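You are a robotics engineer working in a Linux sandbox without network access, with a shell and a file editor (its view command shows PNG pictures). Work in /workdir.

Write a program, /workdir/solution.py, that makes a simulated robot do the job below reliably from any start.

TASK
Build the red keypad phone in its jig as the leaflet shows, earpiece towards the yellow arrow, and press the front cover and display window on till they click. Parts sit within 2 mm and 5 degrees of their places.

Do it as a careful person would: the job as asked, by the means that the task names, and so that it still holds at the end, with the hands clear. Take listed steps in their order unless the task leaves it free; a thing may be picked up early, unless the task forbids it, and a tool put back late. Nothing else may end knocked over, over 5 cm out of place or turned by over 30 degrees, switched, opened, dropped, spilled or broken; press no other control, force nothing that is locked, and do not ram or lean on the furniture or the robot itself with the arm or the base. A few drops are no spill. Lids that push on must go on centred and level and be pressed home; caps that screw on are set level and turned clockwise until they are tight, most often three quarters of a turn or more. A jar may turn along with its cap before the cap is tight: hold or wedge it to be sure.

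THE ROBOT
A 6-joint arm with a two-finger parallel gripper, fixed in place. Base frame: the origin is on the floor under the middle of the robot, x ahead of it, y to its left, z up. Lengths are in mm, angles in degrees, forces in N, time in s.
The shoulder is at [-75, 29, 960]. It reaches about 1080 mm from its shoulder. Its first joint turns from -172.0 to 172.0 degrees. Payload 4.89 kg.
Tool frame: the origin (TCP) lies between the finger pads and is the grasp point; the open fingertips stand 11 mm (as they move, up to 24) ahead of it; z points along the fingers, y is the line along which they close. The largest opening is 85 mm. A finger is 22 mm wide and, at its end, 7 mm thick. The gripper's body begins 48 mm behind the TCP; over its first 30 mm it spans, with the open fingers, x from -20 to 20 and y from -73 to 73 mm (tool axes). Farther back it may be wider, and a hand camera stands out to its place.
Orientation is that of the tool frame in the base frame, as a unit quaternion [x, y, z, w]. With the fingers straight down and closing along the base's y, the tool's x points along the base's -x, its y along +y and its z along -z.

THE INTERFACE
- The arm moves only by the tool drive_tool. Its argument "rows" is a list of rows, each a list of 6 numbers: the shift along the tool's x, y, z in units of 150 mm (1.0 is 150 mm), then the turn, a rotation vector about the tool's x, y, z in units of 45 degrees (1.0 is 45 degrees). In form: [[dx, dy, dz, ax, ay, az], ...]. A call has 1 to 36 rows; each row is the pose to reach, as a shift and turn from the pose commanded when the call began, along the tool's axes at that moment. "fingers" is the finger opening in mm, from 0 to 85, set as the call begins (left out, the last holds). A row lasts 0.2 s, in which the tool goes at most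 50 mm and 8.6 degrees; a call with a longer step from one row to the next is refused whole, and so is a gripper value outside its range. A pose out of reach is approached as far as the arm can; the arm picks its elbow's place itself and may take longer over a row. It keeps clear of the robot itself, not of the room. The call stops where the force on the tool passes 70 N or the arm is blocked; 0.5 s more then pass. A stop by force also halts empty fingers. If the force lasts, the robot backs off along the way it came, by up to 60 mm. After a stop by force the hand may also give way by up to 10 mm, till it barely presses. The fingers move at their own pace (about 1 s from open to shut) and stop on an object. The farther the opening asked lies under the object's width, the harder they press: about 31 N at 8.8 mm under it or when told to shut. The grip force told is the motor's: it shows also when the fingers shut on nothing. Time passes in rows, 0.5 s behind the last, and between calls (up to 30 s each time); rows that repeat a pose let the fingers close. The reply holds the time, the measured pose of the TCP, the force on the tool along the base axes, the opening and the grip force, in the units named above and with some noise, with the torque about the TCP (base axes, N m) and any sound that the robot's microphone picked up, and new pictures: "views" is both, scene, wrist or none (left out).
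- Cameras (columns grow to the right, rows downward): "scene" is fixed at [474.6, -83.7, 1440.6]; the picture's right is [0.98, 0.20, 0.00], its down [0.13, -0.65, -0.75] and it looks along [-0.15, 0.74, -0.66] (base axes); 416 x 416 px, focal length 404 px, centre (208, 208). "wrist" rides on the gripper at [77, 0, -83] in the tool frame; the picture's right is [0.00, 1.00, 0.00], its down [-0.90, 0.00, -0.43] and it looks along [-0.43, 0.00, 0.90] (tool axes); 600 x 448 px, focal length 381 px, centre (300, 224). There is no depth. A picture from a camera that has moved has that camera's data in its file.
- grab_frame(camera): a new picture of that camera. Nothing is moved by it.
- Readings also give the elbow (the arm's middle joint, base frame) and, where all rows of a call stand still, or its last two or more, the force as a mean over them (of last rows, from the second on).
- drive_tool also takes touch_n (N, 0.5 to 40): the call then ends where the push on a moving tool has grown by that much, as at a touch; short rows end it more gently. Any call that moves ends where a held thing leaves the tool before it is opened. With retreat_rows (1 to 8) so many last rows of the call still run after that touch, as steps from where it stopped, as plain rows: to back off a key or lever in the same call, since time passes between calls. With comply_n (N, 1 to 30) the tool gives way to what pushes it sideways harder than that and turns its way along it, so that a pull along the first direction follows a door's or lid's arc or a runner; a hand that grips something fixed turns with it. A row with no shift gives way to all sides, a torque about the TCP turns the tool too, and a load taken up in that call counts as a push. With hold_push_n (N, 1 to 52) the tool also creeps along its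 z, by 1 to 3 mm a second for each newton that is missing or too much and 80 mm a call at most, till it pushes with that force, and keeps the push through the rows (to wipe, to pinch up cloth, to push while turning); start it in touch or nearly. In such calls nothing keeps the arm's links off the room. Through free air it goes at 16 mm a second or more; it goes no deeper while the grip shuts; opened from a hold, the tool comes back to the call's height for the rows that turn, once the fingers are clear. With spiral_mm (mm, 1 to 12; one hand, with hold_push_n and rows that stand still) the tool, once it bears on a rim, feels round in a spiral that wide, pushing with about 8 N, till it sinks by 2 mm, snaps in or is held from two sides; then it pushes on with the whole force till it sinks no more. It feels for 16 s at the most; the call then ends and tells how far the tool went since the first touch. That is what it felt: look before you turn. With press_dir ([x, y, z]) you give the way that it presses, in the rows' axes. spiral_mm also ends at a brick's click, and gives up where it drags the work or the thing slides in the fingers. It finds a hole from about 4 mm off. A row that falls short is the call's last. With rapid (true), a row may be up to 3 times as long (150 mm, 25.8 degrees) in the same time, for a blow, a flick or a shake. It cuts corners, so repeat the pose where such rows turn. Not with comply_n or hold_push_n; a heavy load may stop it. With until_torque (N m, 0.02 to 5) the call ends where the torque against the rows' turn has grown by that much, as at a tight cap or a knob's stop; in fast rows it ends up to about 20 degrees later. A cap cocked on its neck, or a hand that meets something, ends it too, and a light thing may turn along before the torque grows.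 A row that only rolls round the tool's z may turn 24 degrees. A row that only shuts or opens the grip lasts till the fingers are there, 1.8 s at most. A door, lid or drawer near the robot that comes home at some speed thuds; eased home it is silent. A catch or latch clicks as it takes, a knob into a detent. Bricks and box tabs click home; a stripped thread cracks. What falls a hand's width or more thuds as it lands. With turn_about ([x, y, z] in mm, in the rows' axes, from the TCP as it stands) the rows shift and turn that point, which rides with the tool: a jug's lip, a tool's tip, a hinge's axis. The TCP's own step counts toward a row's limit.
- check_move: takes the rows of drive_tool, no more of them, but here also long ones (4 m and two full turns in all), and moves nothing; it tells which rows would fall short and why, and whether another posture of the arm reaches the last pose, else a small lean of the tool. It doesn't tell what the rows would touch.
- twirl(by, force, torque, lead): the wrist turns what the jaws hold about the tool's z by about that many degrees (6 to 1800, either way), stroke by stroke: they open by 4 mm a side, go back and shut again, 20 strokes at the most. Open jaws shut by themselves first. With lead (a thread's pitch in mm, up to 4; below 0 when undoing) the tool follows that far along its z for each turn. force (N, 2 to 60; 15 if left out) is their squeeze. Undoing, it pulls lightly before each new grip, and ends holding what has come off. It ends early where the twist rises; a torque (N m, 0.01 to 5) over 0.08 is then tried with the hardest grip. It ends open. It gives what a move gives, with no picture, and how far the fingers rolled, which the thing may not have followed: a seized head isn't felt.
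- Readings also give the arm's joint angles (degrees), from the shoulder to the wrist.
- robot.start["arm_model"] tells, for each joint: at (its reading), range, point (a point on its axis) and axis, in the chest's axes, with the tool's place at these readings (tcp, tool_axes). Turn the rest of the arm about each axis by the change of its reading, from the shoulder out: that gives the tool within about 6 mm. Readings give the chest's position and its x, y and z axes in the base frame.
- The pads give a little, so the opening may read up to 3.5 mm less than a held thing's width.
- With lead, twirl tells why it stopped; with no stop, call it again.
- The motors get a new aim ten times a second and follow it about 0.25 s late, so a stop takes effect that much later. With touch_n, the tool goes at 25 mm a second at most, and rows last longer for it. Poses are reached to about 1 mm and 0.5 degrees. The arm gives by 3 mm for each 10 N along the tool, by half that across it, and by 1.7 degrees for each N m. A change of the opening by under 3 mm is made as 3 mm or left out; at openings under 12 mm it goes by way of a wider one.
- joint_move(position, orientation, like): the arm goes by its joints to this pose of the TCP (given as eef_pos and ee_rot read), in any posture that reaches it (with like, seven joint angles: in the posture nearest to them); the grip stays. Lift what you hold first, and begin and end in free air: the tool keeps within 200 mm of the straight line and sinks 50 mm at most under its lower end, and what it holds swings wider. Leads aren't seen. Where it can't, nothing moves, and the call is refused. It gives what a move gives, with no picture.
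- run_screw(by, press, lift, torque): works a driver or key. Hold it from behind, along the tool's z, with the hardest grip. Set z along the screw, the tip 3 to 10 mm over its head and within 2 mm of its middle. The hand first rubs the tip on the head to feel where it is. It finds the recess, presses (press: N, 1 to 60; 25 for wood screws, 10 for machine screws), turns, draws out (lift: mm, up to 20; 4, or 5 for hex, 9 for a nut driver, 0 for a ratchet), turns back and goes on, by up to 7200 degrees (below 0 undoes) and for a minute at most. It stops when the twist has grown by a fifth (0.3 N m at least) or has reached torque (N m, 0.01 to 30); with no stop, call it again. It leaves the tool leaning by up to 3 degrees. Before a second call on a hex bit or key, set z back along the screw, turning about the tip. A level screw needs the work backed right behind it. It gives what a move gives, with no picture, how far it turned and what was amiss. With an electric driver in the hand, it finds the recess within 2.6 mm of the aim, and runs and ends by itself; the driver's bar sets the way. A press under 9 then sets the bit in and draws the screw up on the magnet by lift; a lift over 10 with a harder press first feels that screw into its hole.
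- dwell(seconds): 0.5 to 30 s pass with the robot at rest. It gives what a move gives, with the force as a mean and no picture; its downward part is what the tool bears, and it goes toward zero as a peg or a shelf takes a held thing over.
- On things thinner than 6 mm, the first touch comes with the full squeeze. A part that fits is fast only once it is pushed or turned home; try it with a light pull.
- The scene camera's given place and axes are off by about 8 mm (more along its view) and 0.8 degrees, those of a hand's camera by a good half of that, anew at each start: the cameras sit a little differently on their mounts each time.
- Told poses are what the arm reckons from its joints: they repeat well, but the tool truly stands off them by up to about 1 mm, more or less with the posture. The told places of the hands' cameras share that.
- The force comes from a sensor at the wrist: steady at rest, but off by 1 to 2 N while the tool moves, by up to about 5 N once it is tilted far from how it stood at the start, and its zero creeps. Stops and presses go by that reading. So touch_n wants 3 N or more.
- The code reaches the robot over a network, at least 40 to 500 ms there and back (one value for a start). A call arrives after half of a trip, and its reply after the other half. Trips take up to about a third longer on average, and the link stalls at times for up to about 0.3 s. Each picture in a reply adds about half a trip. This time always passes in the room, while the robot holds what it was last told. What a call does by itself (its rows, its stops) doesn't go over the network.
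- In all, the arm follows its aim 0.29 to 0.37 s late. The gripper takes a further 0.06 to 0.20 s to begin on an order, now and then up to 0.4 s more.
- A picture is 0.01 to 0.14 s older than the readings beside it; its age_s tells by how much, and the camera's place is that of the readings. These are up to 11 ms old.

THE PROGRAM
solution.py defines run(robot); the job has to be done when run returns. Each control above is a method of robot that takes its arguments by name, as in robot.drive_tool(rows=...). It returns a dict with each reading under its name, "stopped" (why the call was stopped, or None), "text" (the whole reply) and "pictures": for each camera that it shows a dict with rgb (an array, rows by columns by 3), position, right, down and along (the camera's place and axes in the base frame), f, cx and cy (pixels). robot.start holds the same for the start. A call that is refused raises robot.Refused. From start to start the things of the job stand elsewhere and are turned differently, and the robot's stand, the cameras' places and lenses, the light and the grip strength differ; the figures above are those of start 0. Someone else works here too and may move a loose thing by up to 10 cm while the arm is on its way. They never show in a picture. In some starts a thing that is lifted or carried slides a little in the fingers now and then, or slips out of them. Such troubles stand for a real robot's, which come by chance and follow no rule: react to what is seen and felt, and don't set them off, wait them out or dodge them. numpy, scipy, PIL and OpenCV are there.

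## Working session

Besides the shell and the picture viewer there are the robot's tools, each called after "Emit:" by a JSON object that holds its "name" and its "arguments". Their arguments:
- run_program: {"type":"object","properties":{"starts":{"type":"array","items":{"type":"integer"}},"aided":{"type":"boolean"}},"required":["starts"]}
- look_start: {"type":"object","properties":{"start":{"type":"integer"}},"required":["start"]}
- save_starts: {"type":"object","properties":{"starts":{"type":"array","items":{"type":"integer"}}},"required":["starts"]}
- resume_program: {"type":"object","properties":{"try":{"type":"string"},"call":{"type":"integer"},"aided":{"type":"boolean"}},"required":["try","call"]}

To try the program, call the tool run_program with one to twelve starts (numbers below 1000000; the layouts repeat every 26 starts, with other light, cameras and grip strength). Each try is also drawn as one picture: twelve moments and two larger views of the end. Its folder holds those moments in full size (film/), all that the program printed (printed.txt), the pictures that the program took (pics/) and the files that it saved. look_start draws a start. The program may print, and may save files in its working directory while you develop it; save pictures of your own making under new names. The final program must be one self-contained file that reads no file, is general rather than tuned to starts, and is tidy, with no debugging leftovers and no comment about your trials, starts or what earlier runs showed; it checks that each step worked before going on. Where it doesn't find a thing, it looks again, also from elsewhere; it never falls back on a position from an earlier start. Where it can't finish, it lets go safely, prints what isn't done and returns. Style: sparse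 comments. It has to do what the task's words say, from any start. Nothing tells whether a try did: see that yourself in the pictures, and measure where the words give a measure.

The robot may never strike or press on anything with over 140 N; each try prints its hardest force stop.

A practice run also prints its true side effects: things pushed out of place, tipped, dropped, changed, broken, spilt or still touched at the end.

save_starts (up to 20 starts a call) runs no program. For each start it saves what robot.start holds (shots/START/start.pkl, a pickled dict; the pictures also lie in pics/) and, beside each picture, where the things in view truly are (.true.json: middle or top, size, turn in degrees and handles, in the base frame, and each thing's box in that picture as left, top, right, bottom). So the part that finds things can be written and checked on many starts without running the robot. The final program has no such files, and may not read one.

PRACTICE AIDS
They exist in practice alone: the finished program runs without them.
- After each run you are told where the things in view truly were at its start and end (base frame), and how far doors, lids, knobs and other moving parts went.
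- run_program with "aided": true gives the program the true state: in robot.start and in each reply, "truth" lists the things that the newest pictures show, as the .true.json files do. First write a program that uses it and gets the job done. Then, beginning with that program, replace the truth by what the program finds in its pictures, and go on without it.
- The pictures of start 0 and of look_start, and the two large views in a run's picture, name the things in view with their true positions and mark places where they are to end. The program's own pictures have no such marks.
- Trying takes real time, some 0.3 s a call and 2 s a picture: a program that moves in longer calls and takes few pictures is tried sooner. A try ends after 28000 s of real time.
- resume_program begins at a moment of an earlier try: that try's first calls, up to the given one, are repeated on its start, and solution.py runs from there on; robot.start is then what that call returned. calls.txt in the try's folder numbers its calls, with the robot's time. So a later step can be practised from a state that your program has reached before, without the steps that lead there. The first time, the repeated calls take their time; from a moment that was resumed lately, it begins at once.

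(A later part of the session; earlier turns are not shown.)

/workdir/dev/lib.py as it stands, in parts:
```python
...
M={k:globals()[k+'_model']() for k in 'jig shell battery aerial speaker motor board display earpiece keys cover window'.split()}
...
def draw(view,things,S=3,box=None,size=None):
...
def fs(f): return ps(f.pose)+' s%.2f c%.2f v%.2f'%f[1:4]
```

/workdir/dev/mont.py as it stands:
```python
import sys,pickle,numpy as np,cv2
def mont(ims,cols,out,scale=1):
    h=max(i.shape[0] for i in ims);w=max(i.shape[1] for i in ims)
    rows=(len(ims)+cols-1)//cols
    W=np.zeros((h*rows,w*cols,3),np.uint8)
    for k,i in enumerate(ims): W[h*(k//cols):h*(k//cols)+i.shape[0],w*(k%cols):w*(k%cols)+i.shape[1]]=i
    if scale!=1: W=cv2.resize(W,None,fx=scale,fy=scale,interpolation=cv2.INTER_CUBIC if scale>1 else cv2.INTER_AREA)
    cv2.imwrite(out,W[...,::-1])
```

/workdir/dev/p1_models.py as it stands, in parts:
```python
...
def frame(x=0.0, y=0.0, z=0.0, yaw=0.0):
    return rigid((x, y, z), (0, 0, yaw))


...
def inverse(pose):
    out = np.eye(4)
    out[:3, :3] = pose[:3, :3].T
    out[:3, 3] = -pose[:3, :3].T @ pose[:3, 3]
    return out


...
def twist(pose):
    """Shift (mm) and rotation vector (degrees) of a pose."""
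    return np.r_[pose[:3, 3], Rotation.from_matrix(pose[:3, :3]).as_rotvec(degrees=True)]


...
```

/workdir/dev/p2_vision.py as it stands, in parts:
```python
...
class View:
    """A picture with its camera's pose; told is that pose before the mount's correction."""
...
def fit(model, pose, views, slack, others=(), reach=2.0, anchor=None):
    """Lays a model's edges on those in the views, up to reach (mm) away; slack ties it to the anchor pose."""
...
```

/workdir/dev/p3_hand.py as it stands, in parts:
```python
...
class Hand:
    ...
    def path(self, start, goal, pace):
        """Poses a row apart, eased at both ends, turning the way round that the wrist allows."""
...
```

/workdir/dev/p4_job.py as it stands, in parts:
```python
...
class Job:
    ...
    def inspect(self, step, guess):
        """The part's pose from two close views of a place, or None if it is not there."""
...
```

Emit:
{"name": "run_program", "arguments": {"starts": [1,2,3,10]}}

```text
start 1: the program ran to its end; ended at 804 s after 454 calls; force stops 0; side effects: none; picture: runs/015_start1/film.png
truly, at the start (base frame, mm): red back shell middle [433.0, 786.0, 751.0], turned -48.0 degrees; small white battery middle [368.0, 944.0, 755.0], turned -59.0 degrees; round loudspeaker middle [673.0, 503.0, 755.0], turned -59.0 degrees; orange aerial block middle [303.0, 905.0, 755.0], turned -59.0 degrees; blue shaker motor middle [630.0, 477.0, 755.0], turned -59.0 degrees; long green circuit board middle [371.0, 860.0, 754.0], turned -59.0 degrees; small display middle [604.0, 541.0, 754.0], turned -59.0 degrees; silver earpiece middle [273.0, 887.0, 754.0], turned -59.0 degrees; rubber key mat middle [675.0, 583.0, 756.0], turned -59.0 degrees; red front cover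 middle [598.0, 629.0, 749.0], turned -59.0 degrees; display window middle [727.0, 529.0, 754.0], turned -59.0 degrees; right phone parts board middle [639.0, 570.0, 746.0], turned -59.0 degrees
truly, at the end (base frame, mm): red back shell middle [538.0, 736.0, 758.0], turned -45.0 degrees; long green circuit board middle [537.0, 736.0, 762.0], turned -45.0 degrees; small display middle [553.0, 752.0, 764.0], turned -45.0 degrees; rubber key mat middle [520.0, 719.0, 766.0], turned -45.0 degrees; red front cover middle [538.0, 736.0, 764.0], turned -45.0 degrees; display window middle [554.0, 752.0, 769.0], turned -45.0 degrees; keypad phone leaflet middle [763.0, 810.0, 873.0], turned -46.0 degrees; right phone parts board middle [639.0, 570.0, 746.0], turned -59.0 degrees; left phone parts board middle [375.0, 854.0, 746.0], turned -59.0 degrees; blue pump cap middle [282.0, 987.0, 753.0], turned -45.0 degrees; green swab tube middle [221.0, 960.0, 777.0], turned -45.0 degrees
-0.22 -135.23]
c400 p140     base [-0.28  0.17  0.06  0.01 -0.    0.08] s0.64 c0.76 v0.87
c400 p140     twin 0.17 0.09 0.10
c400 p140   inspect [ 527.94  725.87  767.37 | -1.25  0.69  134.60] s0.32 c0.54 v0.91 q0.17 [ -0.11 -13.89  14.34]
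c402 p141   hits [(0.6, [57.0, 24.0, -12.0]), (0.51, [56.0, 17.0, -0.0]), (0.36, [-3.0, -11.0, -12.0]), (0.35, [-1.0, -16.0, 0.0])]
c406 p143     base [ 0.09 -0.01  0.06  0.01  0.   -0.03] s0.61 c0.71 v0.70
c406 p143     twin 0.45 0.45 0.29
c406 p143   inspect [ 590.02  710.51  751.40 |  8.19 -17.15  106.50] s0.60 c0.85 v1.00 q0.45 [54.63 19.12 -1.72]
c408 p144   spot [   0. -140.  -12.    0.    0.    0.] 0.01
c410 p145   before [-0.17 -0.04  0.01 -0.06  0.27  0.03] s0.58 c0.85 v1.00
c412 p145   at False high -0.02
c414 p146   gripped 42.20 17.90 [ 0.16  0.1   0.37  0.05 -0.32 -0.41] s0.57 c0.90 v0.86
c423 p148     twin 0.39 0.39 0.26
c423 p148   inspect [ 439.11  636.71  741.03 | -0.80  0.04  134.60] s0.60 c0.65 v1.00 q0.39 [   0.22 -139.84  -11.59]
c425 p149   before [ 0.03 -0.3  -0.    0.04  0.04 -0.09] s0.61 c0.66 v1.00
c427 p149   at False high -0.05
c429 p150   gripped 39.90 16.80 [ 0.26  0.16  0.25  0.39  0.09 -0.02] s0.62 c0.89 v0.86
c432 p151     base [-0.03 -0.03 -0.02  0.   -0.   -0.01] s0.62 c0.64 v0.70
c432 p151   held [ 0.06  0.02 -0.05  0.05 -0.11 -0.05] s0.61 c0.90 v0.86 off [ 0.44 -0.67 12.15  0.23 -0.08 -0.35]
c434 p152     base [-0.06  0.09 -0.01  0.   -0.    0.05] s0.61 c0.64 v0.61
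c434 p152   held [-0.03  0.02 -0.06  0.11 -0.08  0.05] s0.63 c0.87 v0.86 off [-0.19  0.13  4.47  0.31 -0.08  0.23]
c435 p152   down [0.0, 0.1, 1.5]
c436 p153     base [ 0.02  0.01 -0.01  0.   -0.    0.03] s0.53 c0.75 v0.57
c436 p153   held [ 0.    0.01 -0.05  0.11 -0.04  0.06] s0.63 c0.87 v0.86 off [-0.11  0.21  1.74  0.3  -0.08  0.22]
c442 p155     base [ 0.23 -0.03  0.04  0.    0.   -0.2 ] s0.65 c0.73 v0.71
c442 p155     twin 0.40 0.40 0.27
c442 p155   inspect [ 554.83  752.48  769.95 |  0.06 -0.24  -45.04] s0.59 c0.68 v1.00 q0.40 [ 0.06 23.94 16.8 ]
c442 p155   CHECK [-0.28  0.1   1.86  0.04 -0.24  0.27]
c444 p155   FEEL 1.57
c445 p155   press 1.37 [-0.2, 0.3, 4.1] []
c446 p155   press 1.17 [-0.6, -0.9, 7.3] []
c447 p155   press 0.97 [-1.3, -1.6, 11.1] []
c448 p155   press 0.87 [-1.5, -1.8, 12.7] []
c449 p155   press 0.67 [-1.0, -1.9, 15.7] []
c450 p155    SOUND ['heard: snap']
c450 p155   press -0.23 [-2.7, -3.1, 17.9] ['heard: snap']
c451 p155   press -0.33 [-3.4, -3.7, 21.3] []
The phone is built.
c454 p155 cpu 189.58

start 2: the program ran to its end; ended at 947 s after 481 calls; force stops 0; side effects: none; picture: runs/015_start2/film.png
truly, at the start (base frame, mm): red back shell middle [250.0, 756.0, 750.0], turned 163.0 degrees; small white battery middle [176.0, 994.0, 755.0], turned -31.0 degrees; round loudspeaker middle [578.0, 567.0, 755.0], turned -28.0 degrees; orange aerial block middle [137.0, 930.0, 755.0], turned -31.0 degrees; blue shaker motor middle [555.0, 522.0, 755.0], turned -28.0 degrees; long green circuit board middle [218.0, 922.0, 754.0], turned -31.0 degrees; small display middle [500.0, 563.0, 754.0], turned -28.0 degrees; rubber key mat middle [538.0, 636.0, 756.0], turned -28.0 degrees; red front cover middle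 [448.0, 635.0, 749.0], turned -28.0 degrees; display window middle [611.0, 617.0, 754.0], turned -28.0 degrees; right phone parts board middle [514.0, 606.0, 746.0], turned -28.0 degrees
truly, at the end (base frame, mm): red back shell middle [396.0, 807.0, 758.0], turned -45.0 degrees; long green circuit board middle [395.0, 807.0, 762.0], turned -45.0 degrees; small display middle [412.0, 823.0, 764.0], turned -45.0 degrees; rubber key mat middle [379.0, 790.0, 766.0], turned -45.0 degrees; red front cover middle [396.0, 807.0, 764.0], turned -45.0 degrees; display window middle [413.0, 823.0, 769.0], turned -45.0 degrees; keypad phone leaflet middle [568.0, 1011.0, 873.0], turned -55.0 degrees; left phone parts board middle [224.0, 918.0, 746.0], turned -31.0 degrees; right phone parts board middle [514.0, 606.0, 746.0], turned -28.0 degrees
.12] s0.68 c0.76 v1.00 q0.51 [-0.37  0.46  9.12]
c434 p159   CHECK [ 0.11  0.54  1.1  -0.02 -0.05 -0.09]
c436 p159   FEEL 1.06
c437 p159   press 0.86 [0.4, -0.2, 4.4] []
c438 p159   press 0.66 [0.3, -0.3, 7.2] []
c439 p159   press 0.86 [1.5, -0.5, 10.7] []
c440 p159   press 0.76 [1.1, -1.1, 13.5] []
c441 p159   press 0.56 [0.3, -2.1, 17.2] []
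c442 p159    SOUND ['heard: snap']
c442 p159   press -0.44 [-2.2, -4.1, 19.0] ['heard: snap']
c443 p159   press -0.24 [-1.6, -4.2, 19.8] []
c445 p159   stop: stopped in row 1: the held thing left the tool; the commanded pose is now the measured one [ 396.50  807.10  793.40 |  0.12  0.30 -134.97] [1.0, -0.2, 0.5]
c446 p159 == display window
c446 p159   hits [(0.69, [285.0, 18.0, 0.0]), (0.54, [221.0, -23.0, 0.0]), (0.48, [242.0, -102.0, 0.0]), (0.34, [162.0, -107.0, 0.0]), (0.31, [-287.0, -33.0, -0.0])]
c450 p161     twin 0.43 0.43 0.35
c450 p161   inspect [ 610.73  617.16  752.22 | -0.10 -0.15  152.26] s0.58 c0.89 v1.00 q0.43 [285.49  18.51   0.75]
c452 p162   before [-0.01  0.06 -0.    0.08  0.03 -0.08] s0.61 c0.95 v1.00
c454 p162   at False high -0.22
c456 p163   gripped 40.10 18.40 [-0.09 -0.04  0.06 -0.11 -0.29  0.2 ] s0.60 c0.87 v0.87
c459 p164     base [-0.02 -0.16 -0.    0.   -0.   -0.01] s0.61 c0.58 v0.68
c459 p164   held [-0.03  0.03 -0.05  0.07  0.24  0.02] s0.64 c0.92 v0.87 off [-0.27  1.22 11.07  0.43  0.29 -0.05]
c461 p165     base [-0.    0.05  0.01 -0.   -0.    0.02] s0.61 c0.70 v0.61
c461 p165   held [-0.03  0.02 -0.04  0.07  0.25  0.05] s0.62 c0.89 v0.87 off [ 0.2  -0.32  4.55  0.12 -0.08 -0.02]
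c462 p165   down [0.8, 0.0, 0.6]
c463 p166     base [ 0.   -0.15 -0.01 -0.   -0.   -0.02] s0.57 c0.75 v0.56
c463 p166   held [-0.05  0.03 -0.03  0.07  0.35  0.17] s0.60 c0.86 v0.87 off [ 0.13 -0.15  1.73  0.13  0.05  0.15]
c469 p168     base [-0.05  0.16  0.03 -0.    0.    0.04] s0.65 c0.71 v0.65
c469 p168     twin 0.50 0.50 0.31
c469 p168   inspect [ 412.23  822.69  768.49 | -0.33  0.06  134.95] s0.66 c0.78 v1.00 q0.50 [-0.21 23.44 16.77]
c469 p168   CHECK [ 0.21 -0.43  1.75  0.34 -0.06  0.03]
c471 p168   FEEL 1.42
c472 p168   press 1.12 [0.3, 0.3, 3.6] []
c473 p168   press 0.92 [-0.1, -0.2, 7.1] []
c474 p168   press 0.72 [-0.5, -0.7, 10.4] []
c475 p168   press 0.62 [-0.2, 0.5, 11.9] []
c476 p168   press 0.42 [-0.8, -0.2, 15.0] []
c477 p168    SOUND ['heard: snap']
c477 p168   press -0.38 [-1.7, -1.9, 17.5] ['heard: snap']
c478 p168   press -0.48 [-2.4, -3.1, 20.7] []
The phone is built.
c481 p168 cpu 180.35

start 3: the program ran to its end; ended at 28 s after 5 calls; force stops 0; side effects: none; picture: runs/015_start3/film.png
truly, at the start (base frame, mm): red back shell middle [133.0, 691.0, 746.0], turned -11.0 degrees; small white battery middle [259.0, 944.0, 755.0], turned -48.0 degrees; round loudspeaker middle [673.0, 504.0, 755.0], turned -42.0 degrees; orange aerial block middle [204.0, 893.0, 755.0], turned -48.0 degrees; blue shaker motor middle [640.0, 467.0, 755.0], turned -42.0 degrees; long green circuit board middle [279.0, 863.0, 754.0], turned -48.0 degrees; small display middle [595.0, 520.0, 754.0], turned -42.0 degrees; silver earpiece middle [178.0, 870.0, 754.0], turned -48.0 degrees; rubber key mat middle [651.0, 581.0, 756.0], turned -42.0 degrees; red front cover middle [563.0, 602.0, 749.0], turned -42.0 degrees; display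 window middle [717.0, 545.0, 754.0], turned -42.0 degrees; green swab tube middle [115.0, 924.0, 777.0], turned -45.0 degrees; left phone parts board middle [284.0, 858.0, 746.0], turned -48.0 degrees
truly, at the end (base frame, mm): red back shell middle [133.0, 691.0, 746.0], turned -11.0 degrees; small white battery middle [259.0, 944.0, 755.0], turned -48.0 degrees; round loudspeaker middle [673.0, 504.0, 755.0], turned -42.0 degrees; orange aerial block middle [204.0, 893.0, 755.0], turned -48.0 degrees; blue shaker motor middle [640.0, 467.0, 755.0], turned -42.0 degrees; long green circuit board middle [279.0, 863.0, 754.0], turned -48.0 degrees; small display middle [595.0, 520.0, 754.0], turned -42.0 degrees; silver earpiece middle [178.0, 870.0, 754.0], turned -48.0 degrees; rubber key mat middle [651.0, 581.0, 756.0], turned -42.0 degrees; red front cover middle [563.0, 602.0, 749.0], turned -42.0 degrees; display window middle [717.0, 545.0, 754.0], turned -42.0 degrees
c0 p0 scene [0.62, 0.29, 0.54, 0.25, 0.3, 0.25]
c2 p1 jig [ 440.57  711.33  746.12 | -5.13  0.93  -44.39] s0.35 c0.78 v0.70 arrow [0.994793713092804, 0.010234004817903042]
c4 p2 jig [ 435.30  688.39  782.35 | -4.73  3.60  133.26] s0.41 c0.53 v0.78 arrow [0.009671658277511597, 0.0773879736661911]
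Stopped: a place is out of reach. Not fitted: back shell, battery, aerial block, loudspeaker, shaker motor, circuit board, display, earpiece, key mat, front cover, display window.
c5 p2 cpu 18.76

start 10: the program ran to its end; ended at 686 s after 413 calls; force stops 0; side effects: none; picture: runs/015_start10/film.png
truly, at the start (base frame, mm): red back shell middle [384.0, 394.0, 746.0], turned -31.0 degrees; small white battery middle [222.0, 790.0, 755.0], turned -34.0 degrees; round loudspeaker middle [620.0, 433.0, 755.0], turned -45.0 degrees; orange aerial block middle [180.0, 728.0, 755.0], turned -34.0 degrees; blue shaker motor middle [585.0, 398.0, 755.0], turned -45.0 degrees; long green circuit board middle [260.0, 716.0, 754.0], turned -34.0 degrees; small display middle [544.0, 453.0, 754.0], turned -45.0 degrees; silver earpiece middle [160.0, 699.0, 754.0], turned -34.0 degrees; rubber key mat middle [602.0, 512.0, 756.0], turned -45.0 degrees; red front cover middle [501.0, 536.0, 749.0], turned 145.0 degrees; display window middle [666.0, 472.0, 754.0], turned -45.0 degrees; right phone parts board middle [571.0, 490.0, 746.0], turned -45.0 degrees
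truly, at the end (base frame, mm): red back shell middle [432.0, 630.0, 758.0], turned -45.0 degrees; long green circuit board middle [431.0, 629.0, 762.0], turned -46.0 degrees; small display middle [448.0, 645.0, 764.0], turned -46.0 degrees; rubber key mat middle [414.0, 613.0, 766.0], turned -45.0 degrees; red front cover middle [432.0, 630.0, 764.0], turned -45.0 degrees; display window middle [448.0, 646.0, 769.0], turned -45.0 degrees; keypad phone leaflet middle [620.0, 788.0, 873.0], turned -50.0 degrees; left phone parts board middle [266.0, 712.0, 746.0], turned -34.0 degrees; right phone parts board middle [571.0, 490.0, 746.0], turned -45.0 degrees; blue pump cap middle [177.0, 881.0, 753.0], turned -45.0 degrees; green swab tube middle [115.0, 853.0, 777.0], turned -45.0 degrees; white spray pump middle [137.0, 921.0, 758.0], turned -45.0 degrees
 v0.06
c368 p138     twin 0.49 0.49 0.18
c368 p138   inspect [ 430.34  628.85  760.74 | -0.06  0.01  -45.31] s0.65 c0.78 v1.00 q0.49 [-0.3  -0.36  9.05]
c368 p138   CHECK [-0.3  -0.13  1.11 -0.    0.04 -0.14]
c370 p138   FEEL 1.25
c371 p138   press 0.95 [0.3, 0.5, 3.8] []
c372 p138   press 0.75 [0.1, 1.4, 7.6] []
c373 p138   press 0.45 [0.7, 0.9, 11.2] []
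c374 p138   press 0.75 [1.0, 0.7, 15.8] []
c375 p138    SOUND ['heard: snap']
c375 p138   press -0.35 [0.2, -0.3, 18.1] ['heard: snap']
c376 p138   press -0.45 [-0.9, -0.8, 22.2] []
c378 p138   stop: stopped in row 3: the held thing left the tool; the commanded pose is now the measured one [ 430.10  629.00  799.70 | -0.19  0.17 -135.08] [-0.2, 0.2, -0.7]
c379 p138 == display window
c379 p138   hits [(0.69, [276.0, 53.0, 0.0]), (0.5, [203.0, 32.0, 0.0]), (0.49, [207.0, -47.0, -0.0]), (0.41, [205.0, -47.0, -0.0]), (0.37, [-260.0, -45.0, -0.0])]
c383 p140     twin 0.38 0.38 0.32
c383 p140   inspect [ 665.44  472.08  751.87 |  0.15  0.07  134.79] s0.50 c0.97 v1.00 q0.38 [276.73  55.36   0.21]
c385 p141   before [0.16 0.07 0.   0.08 0.04 0.12] s0.54 c0.98 v1.00
c387 p141   at False high 0.14
c389 p142   gripped 40.00 16.00 [ 0.34 -0.04  0.05  0.23 -0.16  0.28] s0.59 c0.93 v0.86
c392 p143     base [-0.01  0.04 -0.01 -0.   -0.    0.2 ] s0.61 c0.63 v0.65
c392 p143   held [ 0.03  0.02 -0.05  0.05 -0.37 -0.1 ] s0.61 c0.78 v0.86 off [ 0.09 -0.16 11.81 -0.04 -0.37 -0.31]
c394 p144     base [ 0.02  0.05  0.02 -0.   -0.    0.02] s0.60 c0.65 v0.66
c394 p144   held [ 0.03 -0.   -0.02  0.05 -0.31 -0.07] s0.55 c0.83 v0.86 off [ 0.32 -0.12  4.92  0.06  0.21  0.17]
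c395 p144   down [-0.2, 1.0, 1.2]
c396 p145     base [ 0.03  0.07  0.   -0.    0.   -0.06] s0.53 c0.67 v0.56
c396 p145   held [-0.05  0.03 -0.05  0.06 -0.27  0.03] s0.53 c0.83 v0.86 off [0.1  0.06 2.02 0.05 0.22 0.33]
c402 p147     base [ 0.32  0.16  0.04 -0.    0.   -0.21] s0.62 c0.76 v0.72
c402 p147     twin 0.44 0.44 0.33
c402 p147   inspect [ 447.37  645.31  768.41 |  0.42  0.23  134.94] s0.58 c0.89 v1.00 q0.44 [ 0.07 23.31 16.75]
c402 p147   CHECK [-0.12 -0.14  1.74 -0.41 -0.23  0.31]
c404 p147   FEEL 1.89
c405 p147   press 1.69 [-0.7, -0.1, 4.2] []
c406 p147   press 1.39 [-1.0, -0.5, 8.0] []
c407 p147   press 1.09 [-0.6, -1.5, 11.9] []
c408 p147   press 0.99 [-2.1, -0.5, 13.6] []
c409 p147    SOUND ['heard: snap']
c409 p147   press -0.21 [-1.3, -2.6, 15.6] ['heard: snap']
c410 p147   press -0.31 [-4.3, -5.0, 20.0] []
The phone is built.
c413 p147 cpu 179.00
```

```bash
cd /workdir && cat > dev/ev.sh <<'E'
#!/bin/bash
# events of runs
for r in "$@"; do echo "#### $r"; grep -E "==|stop:|SLID|slid|TROUBLE|spot|nudged|missed|^[a-zA-Z ]+:|Stopped|built|reg |Traceback|Error|inspect.*q0\.[012]|  at True" $r/printed.txt | grep -v "left the tool.*0\.[0-9]\]$x_" | cut -c1-190 | awk '/==/{h=$0;next} {if(h!="")print h; h=""; print}'; done
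E
chmod +x dev/ev.sh; sed -i 's/ | grep -v "left the tool[^|]*|/ |/' dev/ev.sh; cat dev/ev.sh; dev/ev.sh runs/015_start1 runs/015_start2 runs/015_start10; ls runs/015_start3/pics
```

```text
#!/bin/bash
# events of runs
for r in "$@"; do echo "#### $r"; grep -E "==|stop:|SLID|slid|TROUBLE|spot|nudged|missed|^[a-zA-Z ]+:|Stopped|built|reg |Traceback|Error|inspect.*q0\.[012]|  at True" $r/printed.txt | cut -c1-190 | awk '/==/{h=$0;next} {if(h!="")print h; h=""; print}'; done
#### runs/015_start1
c21 p9 == back shell
c40 p17   slid? [ 0.04 -0.06 -3.48  0.16 -0.34  0.04] s0.62 vs 0.38
c40 p17   SLID [ 0.04 -0.06 -3.48  0.16 -0.34  0.04]
c53 p21 == battery
c59 p24   spot [   0. -140.  -12.    0.    0.    0.] 0.01
c97 p35 == aerial block
c103 p38   spot [   0. -140.  -12.    0.    0.    0.] 0.01
c278 p96 == key mat
c293 p102   SLID [ 0.6  -0.03 -0.05 -0.21  0.68  0.56]
c314 p110   SLID [ 0.65 -1.04 -0.05  0.2  -0.02 -0.16]
c328 p117   SLID [-0.58  0.   -0.1  -0.88  0.01 -0.11]
c334 p119 == front cover
c338 p121   inspect [ 473.04  748.91  740.61 |  1.66  1.13  -71.88] s0.16 c0.12 v0.93 q0.02 [-55.2  -36.54 -12.36]
c381 p134   stop: stopped in row 3: the held thing left the tool; the commanded pose is now the measured one [ 538.40  735.70  802.40 | -0.11 -0.04 -135.33] [0.2, 0.4, 0.1]
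c382 p134 == display window
c394 p138   stop: stopped in row 13: the held thing left the tool; the commanded pose is now the measured on [ 555.30  750.50  803.00 | -0.53 -0.22 -135.23] [0.7, -0.5, 0.3]
display window: it slipped out of the fingers
c394 p138   TROUBLE [ 555.30  750.50  803.00 | -0.53 -0.22 -135.23]
c400 p140   inspect [ 527.94  725.87  767.37 | -1.25  0.69  134.60] s0.32 c0.54 v0.91 q0.17 [ -0.11 -13.89  14.34]
c408 p144   spot [   0. -140.  -12.    0.    0.    0.] 0.01
The phone is built.
#### runs/015_start2
c21 p9 == back shell
c33 p15   spot [  50. -190.  -12.    0.    0.    0.] 0.02
c75 p27 == battery
c81 p30   spot [   0. -140.  -12.    0.    0.    0.] 0.01
c120 p42 == aerial block
c126 p45   spot [   0. -140.  -12.    0.    0.    0.] 0.01
c347 p124 == key mat
c360 p129   SLID [ 0.59 -0.04 -0.04  0.29  0.39  0.1 ]
c410 p150 == front cover
c445 p159   stop: stopped in row 1: the held thing left the tool; the commanded pose is now the measured one [ 396.50  807.10  793.40 |  0.12  0.30 -134.97] [1.0, -0.2, 0.5]
c446 p159 == display window
The phone is built.
#### runs/015_start10
c251 p91 == key mat
c291 p107   SLID [ 0.5   0.1  -0.04 -0.04 -0.53 -0.6 ]
c293 p108   SLID [-0.63 -0.   -0.02  0.19  0.72  0.77]
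c341 p128 == front cover
c378 p138   stop: stopped in row 3: the held thing left the tool; the commanded pose is now the measured one [ 430.10  629.00  799.70 | -0.19  0.17 -135.08] [-0.2, 0.2, -0.7]
c379 p138 == display window
The phone is built.
000_scene.json
000_scene.png
000_wrist.json
000_wrist.png
003_wrist.json
003_wrist.png
006_wrist.json
006_wrist.png
```

```bash
cd /workdir && sed -n '/== back shell/,/== battery/p' runs/015_start1/printed.txt | cut -c1-170; sed -n '/== key mat/,/== display window/p' runs/015_start1/printed.txt | grep -v press | cut -c1-170; python - <<'E'
import cv2,glob,numpy as np,sys
sys.path.insert(0,'dev')
from mont import mont
ims=[cv2.imread(f)[...,::-1] for f in ('runs/015_start3/pics/000_scene.png','runs/015_start3/pics/003_wrist.png','runs/015_start3/pics/006_wrist.png')]
mont(ims,3,'pics/m.png',1)
E
```

```text
c21 p9 == back shell
c27 p12   hits [(0.67, [-110.0, -35.0, -12.0]), (0.66, [-110.0, -38.0, -7.0]), (0.66, [-108.0, -34.0, -12.0]), (0.65, [-107.0, -40.0, -7.0]), (0.37, [-110.0, -61.0, -12.0
c31 p14     twin 0.47 0.47 0.34
c31 p14   inspect [ 433.91  786.13  746.09 |  0.06  0.13  -48.24] s0.63 c0.77 v0.99 q0.47 [-109.19  -37.91   -6.89]
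c33 p15   before [ 0.3  -0.09 -0.04  0.   -0.09  0.03] s0.62 c0.68 v0.99
c35 p15   at False high -0.44
c37 p16   gripped 54.00 16.60 [ 0.2  -0.02  0.05 -0.19  0.23 -0.05] s0.62 c0.66 v0.96
c40 p17   slid? [ 0.04 -0.06 -3.48  0.16 -0.34  0.04] s0.62 vs 0.38
c40 p17   SLID [ 0.04 -0.06 -3.48  0.16 -0.34  0.04]
c40 p17   held [ 0.04 -0.06 -3.48  0.16 -0.34  0.04] s0.62 c0.64 v0.96 off [ 0.44  0.49 10.94  0.17 -0.47 -0.14]
c42 p18   held [ 0.   -0.02 -0.02 -0.04  0.    0.01] s0.61 c0.63 v0.96 off [-0.38 -0.06  6.79  0.23  0.27 -0.12]
c43 p18   down [-0.2, -0.2, 4.7]
c44 p19   held [ 0.01 -0.03 -0.05 -0.21 -0.01 -0.  ] s0.59 c0.64 v0.96 off [-0.25 -0.03 -0.01 -0.05  0.05 -0.16]
c50 p21     twin 0.48 0.48 0.36
c50 p21   inspect [ 538.02  735.51  752.95 | -0.05 -0.16  -45.11] s0.65 c0.73 v0.99 q0.48 [ 0.19  0.01 -0.12]
c50 p21   CHECK [ 0.19  0.01 -0.12 -0.23 -0.18 -0.07]
c52 p21   FEEL -0.35
c53 p21 == battery
c278 p96 == key mat
c278 p96   hits [(0.66, [206.0, -9.0, 0.0])]
c282 p98     twin 0.39 0.39 0.23
c282 p98   inspect [ 675.85  582.96  752.87 | -0.35 -0.64  -59.28] s0.52 c0.96 v0.90 q0.39 [205.53 -10.27  -0.11]
c284 p99   before [ 0.06  0.14 -0.01 -0.16  0.07 -0.12] s0.56 c0.92 v0.95
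c286 p99   at False high -0.34
c288 p100   gripped 38.80 14.40 [ 0.07  0.31 -0.19 -0.32  0.75  0.64] s0.52 c0.89 v0.83
c291 p101     base [ 0.07 -0.35 -0.02 -0.01 -0.    0.05] s0.51 c0.42 v0.38
c291 p101   held [-0.02  0.01 -0.07 -0.04  0.68  0.44] s0.55 c0.88 v0.84 off [-0.34  0.69 12.15 -0.14  1.03  0.25]
c293 p102   SLID [ 0.6  -0.03 -0.05 -0.21  0.68  0.56]
c293 p102     base [-0.09 -0.75  0.04  0.01 -0.   -0.02] s0.66 c0.42 v0.34
c293 p102   held [ 0.6  -0.03 -0.05 -0.21  0.68  0.56] s0.54 c0.89 v0.84 off [ 0.95  0.61  4.89 -0.21 -0.41  0.46]
c295 p103     base [ 0.07 -0.04  0.04  0.01 -0.   -0.04] s0.67 c0.45 v0.34
c295 p103   held [-0.03  0.02 -0.02 -0.01  0.28  0.15] s0.55 c0.88 v0.84 off [0.95 0.76 4.83 0.18 0.15 0.06]
c297 p104     base [-0.03 -0.02  0.04  0.01 -0.    0.  ] s0.67 c0.48 v0.34
c297 p104   held [-0.04 -0.   -0.02 -0.07  0.26  0.14] s0.53 c0.89 v0.84 off [ 0.09 -0.16  4.56 -0.33 -0.16  0.09]
c298 p104   down [-0.1, -0.2, 3.4]
c299 p105     base [-0.13 -0.28  0.03  0.   -0.    0.06] s0.57 c0.51 v0.32
c299 p105   held [-0.01  0.06 -0.05 -0.37  0.09  0.05] s0.53 c0.88 v0.84 off [ 0.04  0.31  1.01 -0.71 -0.34 -0.09]
c305 p107     base [-0.08  0.89 -0.06  0.01 -0.    0.02] s0.57 c0.51 v0.55
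c305 p107     twin 0.40 0.37 0.23
c305 p107   inspect [ 519.45  718.77  764.24 | -4.21 -0.13  -44.90] s0.53 c0.95 v0.90 q0.40 [ -1.09 -24.92  11.24]
c305 p107   CHECK [-0.22 -1.04  1.36 -4.25 -0.13  0.02]
c307 p108   before [-0.04 -0.45  0.02  0.27  0.01 -0.12] s0.54 c0.92 v0.95
c309 p108   at False high -0.08
c311 p109   gripped 38.80 13.50 [-0.85  0.42  0.04 -0.14 -0.18 -0.04] s0.51 c0.80 v0.82
c314 p110   SLID [ 0.65 -1.04 -0.05  0.2  -0.02 -0.16]
c314 p110     base [ 0.02 -0.62 -0.01  0.   -0.   -0.13] s0.61 c0.43 v0.35
c314 p110   held [ 0.65 -1.04 -0.05  0.2  -0.02 -0.16] s0.52 c0.88 v0.84 off [ 0.65 -0.35 12.1  -0.06  0.03 -0.03]
c316 p111     base [ 0.06 -0.09  0.01  0.   -0.    0.02] s0.68 c0.46 v0.33
c316 p111   held [-0.25 -0.02 -0.01 -0.03  0.13  0.17] s0.52 c0.88 v0.82 off [-0.32  0.5   5.33 -0.09  0.17  0.1 ]
c318 p112     base [-0.02  0.05  0.01  0.   -0.    0.01] s0.68 c0.50 v0.34
c318 p112   held [-0.16 -0.03 -0.01 -0.08 -0.15 -0.06] s0.51 c0.89 v0.81 off [ 0.48 -0.35  4.33 -0.13 -0.13 -0.14]
c320 p113     base [ 0.02 -0.09  0.    0.   -0.    0.  ] s0.67 c0.45 v0.33
c320 p113   held [-0.24 -0.02 -0.01 -0.05  0.08  0.1 ] s0.52 c0.88 v0.82 off [-0.34  0.54  5.26  0.27  0.41  0.02]
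c322 p114     base [-0.03  0.03 -0.01  0.    0.    0.02] s0.68 c0.46 v0.34
c322 p114   held [-0.26 -0.03 -0.01 -0.09  0.15  0.18] s0.53 c0.88 v0.82 off [ 0.36 -0.24  5.27  0.14 -0.23  0.11]
c323 p114   down [-0.2, 0.4, 1.1]
c324 p115     base [-0.09 -0.28  0.01  0.01 -0.   -0.  ] s0.65 c0.46 v0.32
c324 p115   held [-0.27 -0.04 -0.05 -0.57  0.42  0.28] s0.54 c0.88 v0.81 off [ 0.27  0.04  1.81 -0.37  0.05  0.22]
c326 p116     base [ 0.05  0.02  0.01  0.01 -0.   -0.04] s0.67 c0.40 v0.33
c326 p116   held [-0.24 -0.03 -0.03 -0.38  0.23  0.14] s0.54 c0.88 v0.81 off [ 0.33  0.13  4.95 -0.14 -0.13  0.09]
c327 p116   down [0.3, 0.1, 0.1]
c328 p117   SLID [-0.58  0.   -0.1  -0.88  0.01 -0.11]
c328 p117     base [ 0.05 -0.42  0.01  0.01 -0.    0.07] s0.67 c0.47 v0.32
c328 p117   held [-0.58  0.   -0.1  -0.88  0.01 -0.11] s0.51 c0.88 v0.83 off [-0.08  0.62  1.25 -0.66 -0.36 -0.22]
c334 p119     base [-0.13  0.62 -0.08  0.   -0.   -0.04] s0.57 c0.48 v0.51
c334 p119     twin 0.39 0.40 0.23
c334 p119   inspect [ 520.20  718.80  763.05 | -0.65 -1.43  -45.08] s0.53 c0.95 v0.90 q0.40 [ -0.58 -24.38  10.06]
c334 p119   CHECK [ 0.41  0.29  0.23 -0.72 -1.41 -0.08]
c334 p119 == front cover
c334 p119   hits [(0.58, [-110.0, -37.0, -12.0]), (0.58, [-108.0, -33.0, -12.0]), (0.57, [-112.0, -41.0, -7.0]), (0.57, [-105.0, -36.0, -7.0]), (0.52, [118.0, -29.0, -12.
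c338 p121     twin 0.01 0.02 0.01
c338 p121   inspect [ 473.04  748.91  740.61 |  1.66  1.13  -71.88] s0.16 c0.12 v0.93 q0.02 [-55.2  -36.54 -12.36]
c340 p122   hits []
c346 p125   hits [(0.53, [118.0, -30.0, -12.0]), (0.5, [123.0, -36.0, 0.0]), (0.28, [116.0, -41.0, 0.0]), (0.27, [116.0, -43.0, -12.0])]
c350 p127     twin 0.49 0.49 0.28
c350 p127   inspect [ 598.55  628.86  746.02 |  0.07  0.19  -59.27] s0.66 c0.78 v1.00 q0.49 [118.43 -32.55  -6.91]
c352 p128   before [-0.04  0.   -0.05 -0.01  0.    0.  ] s0.64 c0.75 v1.00
c355 p128   at False high -0.60
c357 p129   gripped 54.00 17.20 [-0.39  0.05 -0.37  0.09  0.12 -0.21] s0.62 c0.75 v0.92
c360 p130     base [ 0.32 -0.18  0.01  0.   -0.   -0.03] s0.52 c0.37 v0.20
c360 p130   held [-0.01  0.   -0.02  0.05 -0.05  0.01] s0.62 c0.74 v0.93 off [ 0.21  1.14 15.56  0.13 -0.   -0.15]
c362 p131     base [-0.09  0.39  0.    0.   -0.   -0.01] s0.54 c0.99 v0.03
c362 p131   held [ 0.01  0.06 -0.07  0.18 -0.14 -0.03] s0.62 c0.74 v0.93 off [-0.05 -0.1   7.82  0.27 -0.11 -0.21]
c363 p131   down [-0.6, 0.0, 6.5]
c364 p132     base [-0.16  0.05  0.    0.   -0.    0.41] s0.41 c0.84 v0.03
c364 p132   held [-0.01  0.03 -0.06  0.07 -0.11 -0.01] s0.57 c0.74 v0.93 off [-0.02  0.06  1.03  0.21 -0.1  -0.2 ]
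c370 p134     base [-0.01 -0.26 -0.    0.    0.    0.26] s0.48 c0.89 v0.09
c370 p134     twin 0.49 0.49 0.18
c370 p134   inspect [ 538.13  735.52  762.14 |  0.07 -0.08  -45.23] s0.66 c0.74 v1.00 q0.49 [0.26 0.12 9.07]
c370 p134   CHECK [-0.02  0.06  1.18  0.03 -0.06 -0.22]
c372 p134   FEEL 1.23
c378 p134    SOUND ['heard: snap']
c381 p134   stop: stopped in row 3: the held thing left the tool; the commanded pose is now the measured one [ 538.40  735.70  802.40 | -0.11 -0.04 -135.33] [0.2, 0.4, 0.
c382 p134 == display window
```

View /workdir/pics/m.png

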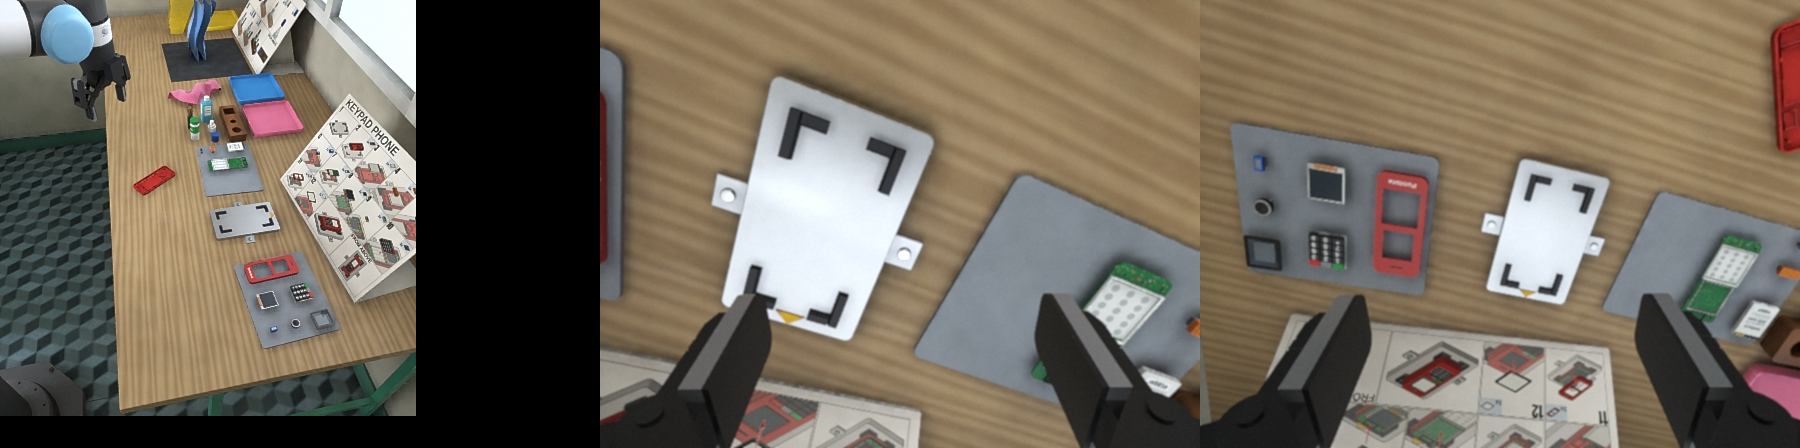

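```bash
cd /workdir && cat > dev/rl.py <<'E'
exec(open('/workdir/dev/lib.py').read())
import re
class Run:
    def __init__(s,name):
        s.d='/workdir/runs/'+name
        s.f=sorted(glob.glob(s.d+'/pics/*_wrist.png'))
        s.W=pickle.load(open(s.d+'/widths.pkl','rb'))
        s.st={int(re.findall(r'state(\d+)',f)[0]):pickle.load(open(f,'rb')) for f in glob.glob(s.d+'/state*.pkl')}
        s.mount=s.st[0]['mount'];s.jig=s.st[0]['jig']
    def view(s,p):
        j=json.load(open(s.f[p][:-4]+'.json'));j['rgb']=cv2.imread(s.f[p])[...,::-1]
        return View(j,s.mount,s.W[p-1])
    def built(s,k):
        nm={m.name:m for m in M.values()}
        return [(M['jig'],s.jig)]+[(nm[n],p) for n,p in s.st[k]['built'].items()]
E
cat > /tmp/k1.py <<'E'
exec(open('/workdir/dev/rl.py').read())
r=Run('015_start1');m=M['keys']
pose=frame(675.85,582.96,752.9,-59.28)
ims=[]
for p in (97,98,99,100):
    v=r.view(p);f=fit(m,pose,[v],(3,3,.05,.1,.1,2),reach=2);print(p,fs(f))
    ims.append(draw(v,[(m,f.pose)],S=6,box=8,size=800))
mont(ims,2,'pics/m.png')
E
python /tmp/k1.py
```

```text
97 [ 675.66  582.94  752.91 | -0.04  0.01  -59.46] s0.55 c0.98 v0.90
98 [ 676.06  583.13  752.89 | -0.03 -0.03  -59.18] s0.52 c0.93 v0.90
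99 [ 675.99  583.03  752.89 | -0.05  0.02  -59.34] s0.57 c0.92 v0.95
100 [ 675.39  583.84  752.88 | -0.12  0.05  -59.97] s0.50 c0.89 v0.83
```

View /workdir/pics/m.png

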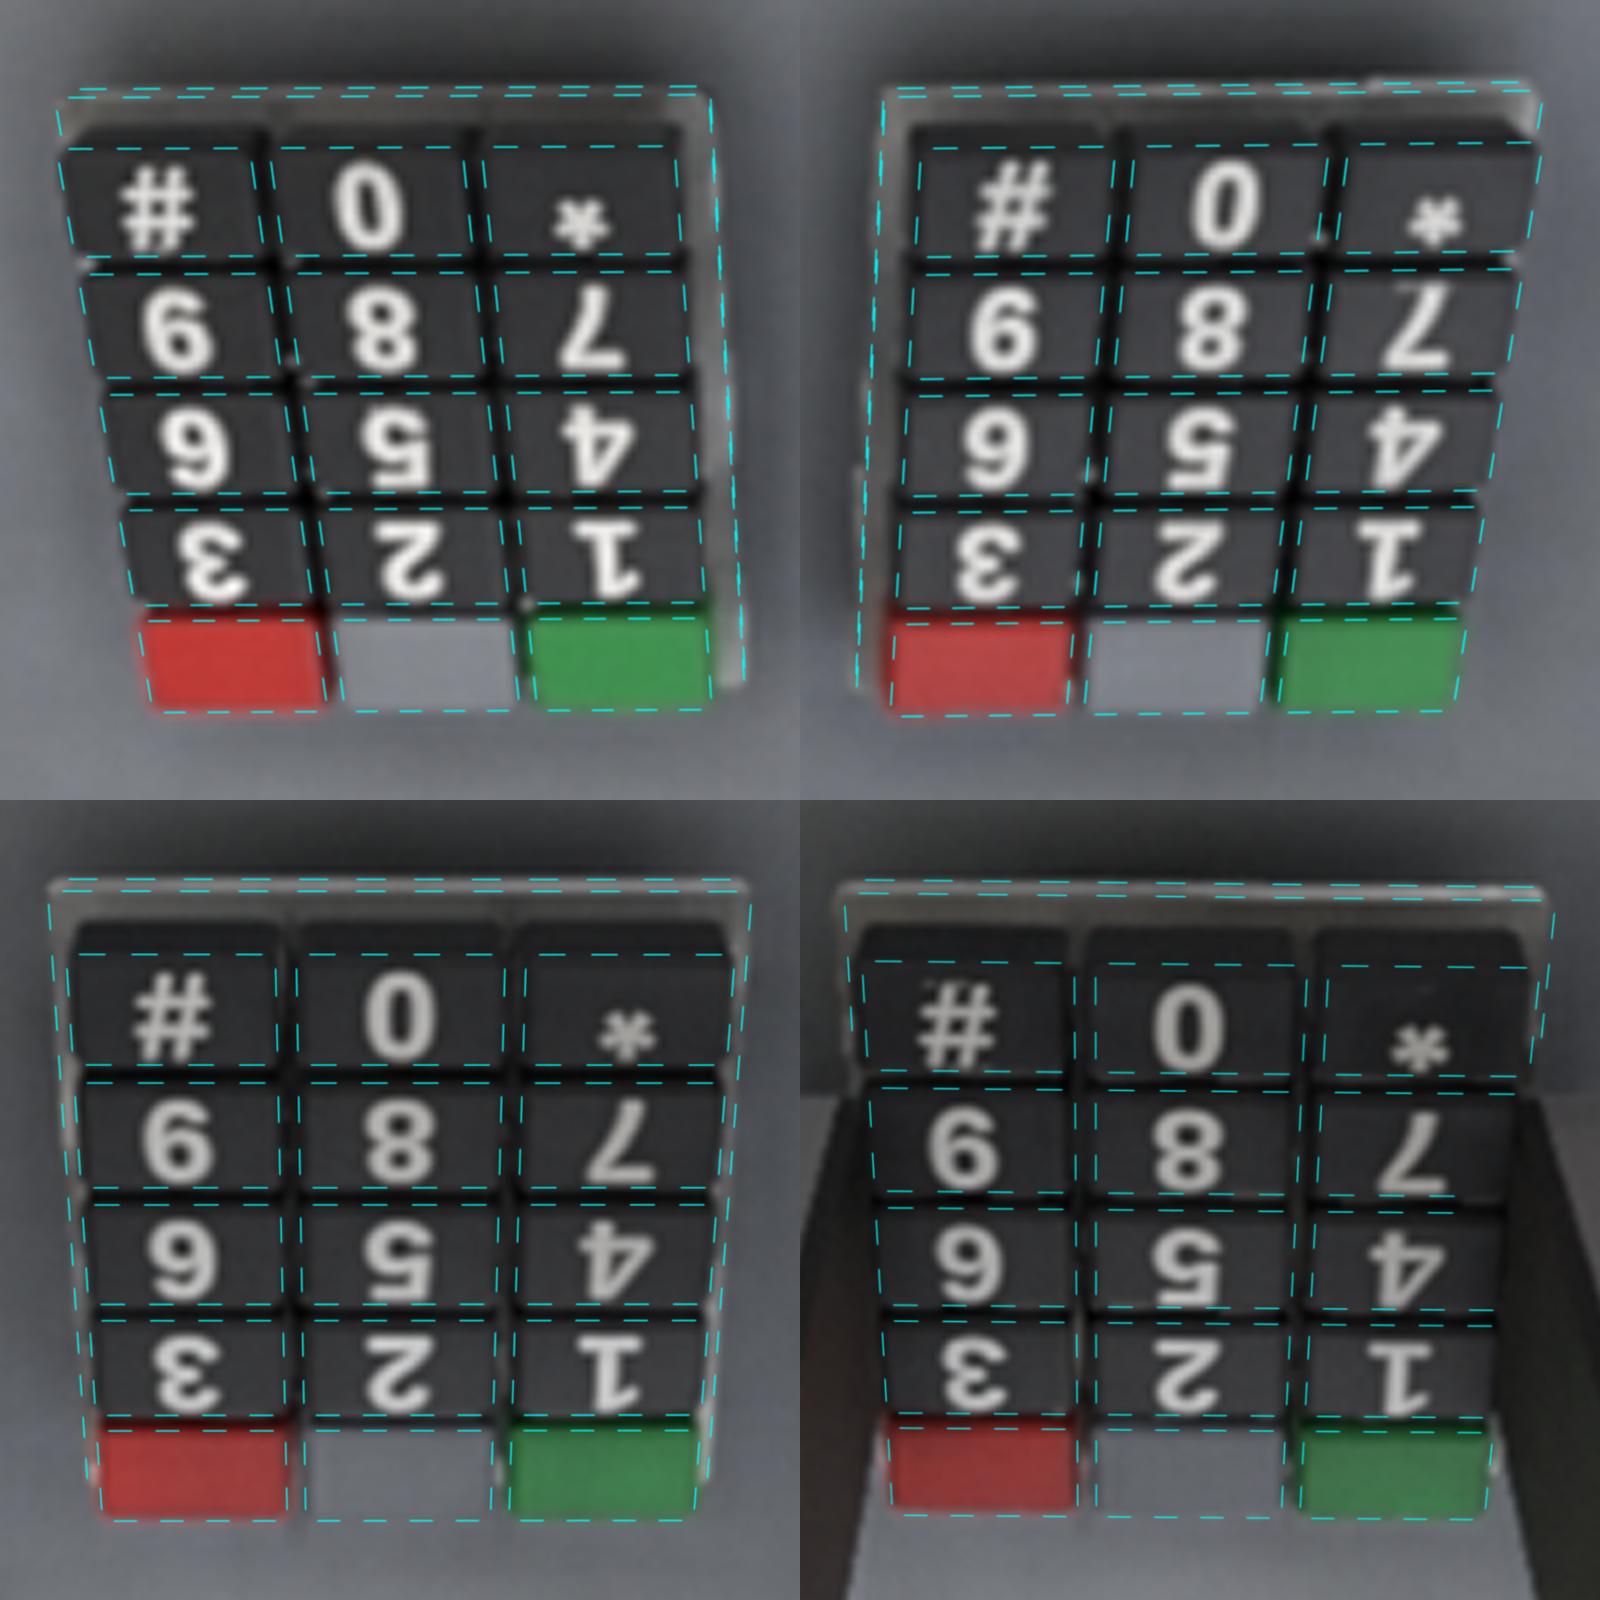

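```bash
cd /workdir && cat > /tmp/k2.py <<'E'
exec(open('/workdir/dev/rl.py').read())
r=Run('015_start1');m=M['keys'];B=M['board'];th=r.built(8)
bp=th[[t[0] for t in th].index(B)][1];others=[t for t in th if t[0] is not B]
ims=[]
for p,z in ((101,12),(102,5),(105,1)):
    v=r.view(p)
    f=fit(m,bp@frame(0,-23.5,1.5+z),[v],(3,3,1,.1,.1,2),reach=2);print(p,fs(f))
    g=fit(B,bp,[v],(0.5, 0.5, 0.05, 0.02, 0.02, 0.4),others+[(m,f.pose)],1);print(twist(inverse(bp)@g.pose))
    ims.append(draw(v,[(B,bp),(m,f.pose)]+others,S=3)[:1150,450:1350])
mont(ims[:2],2,'pics/m.png')
E
python /tmp/k2.py
```

```text
101 [ 521.39  719.95  774.42 |  0.03  0.01  -45.52] s0.55 c0.88 v0.83
[ 0.12 -1.17  0.02  0.01  0.    0.02]
102 [ 521.22  718.67  767.18 |  0.00 -0.01  -44.33] s0.55 c0.89 v0.84
[ 0.05 -1.39  0.01  0.01 -0.    0.04]
105 [ 520.31  719.08  763.27 | -0.04 -0.02  -44.88] s0.52 c0.88 v0.84
[-0.05 -0.03  0.03  0.   -0.    0.08]
```

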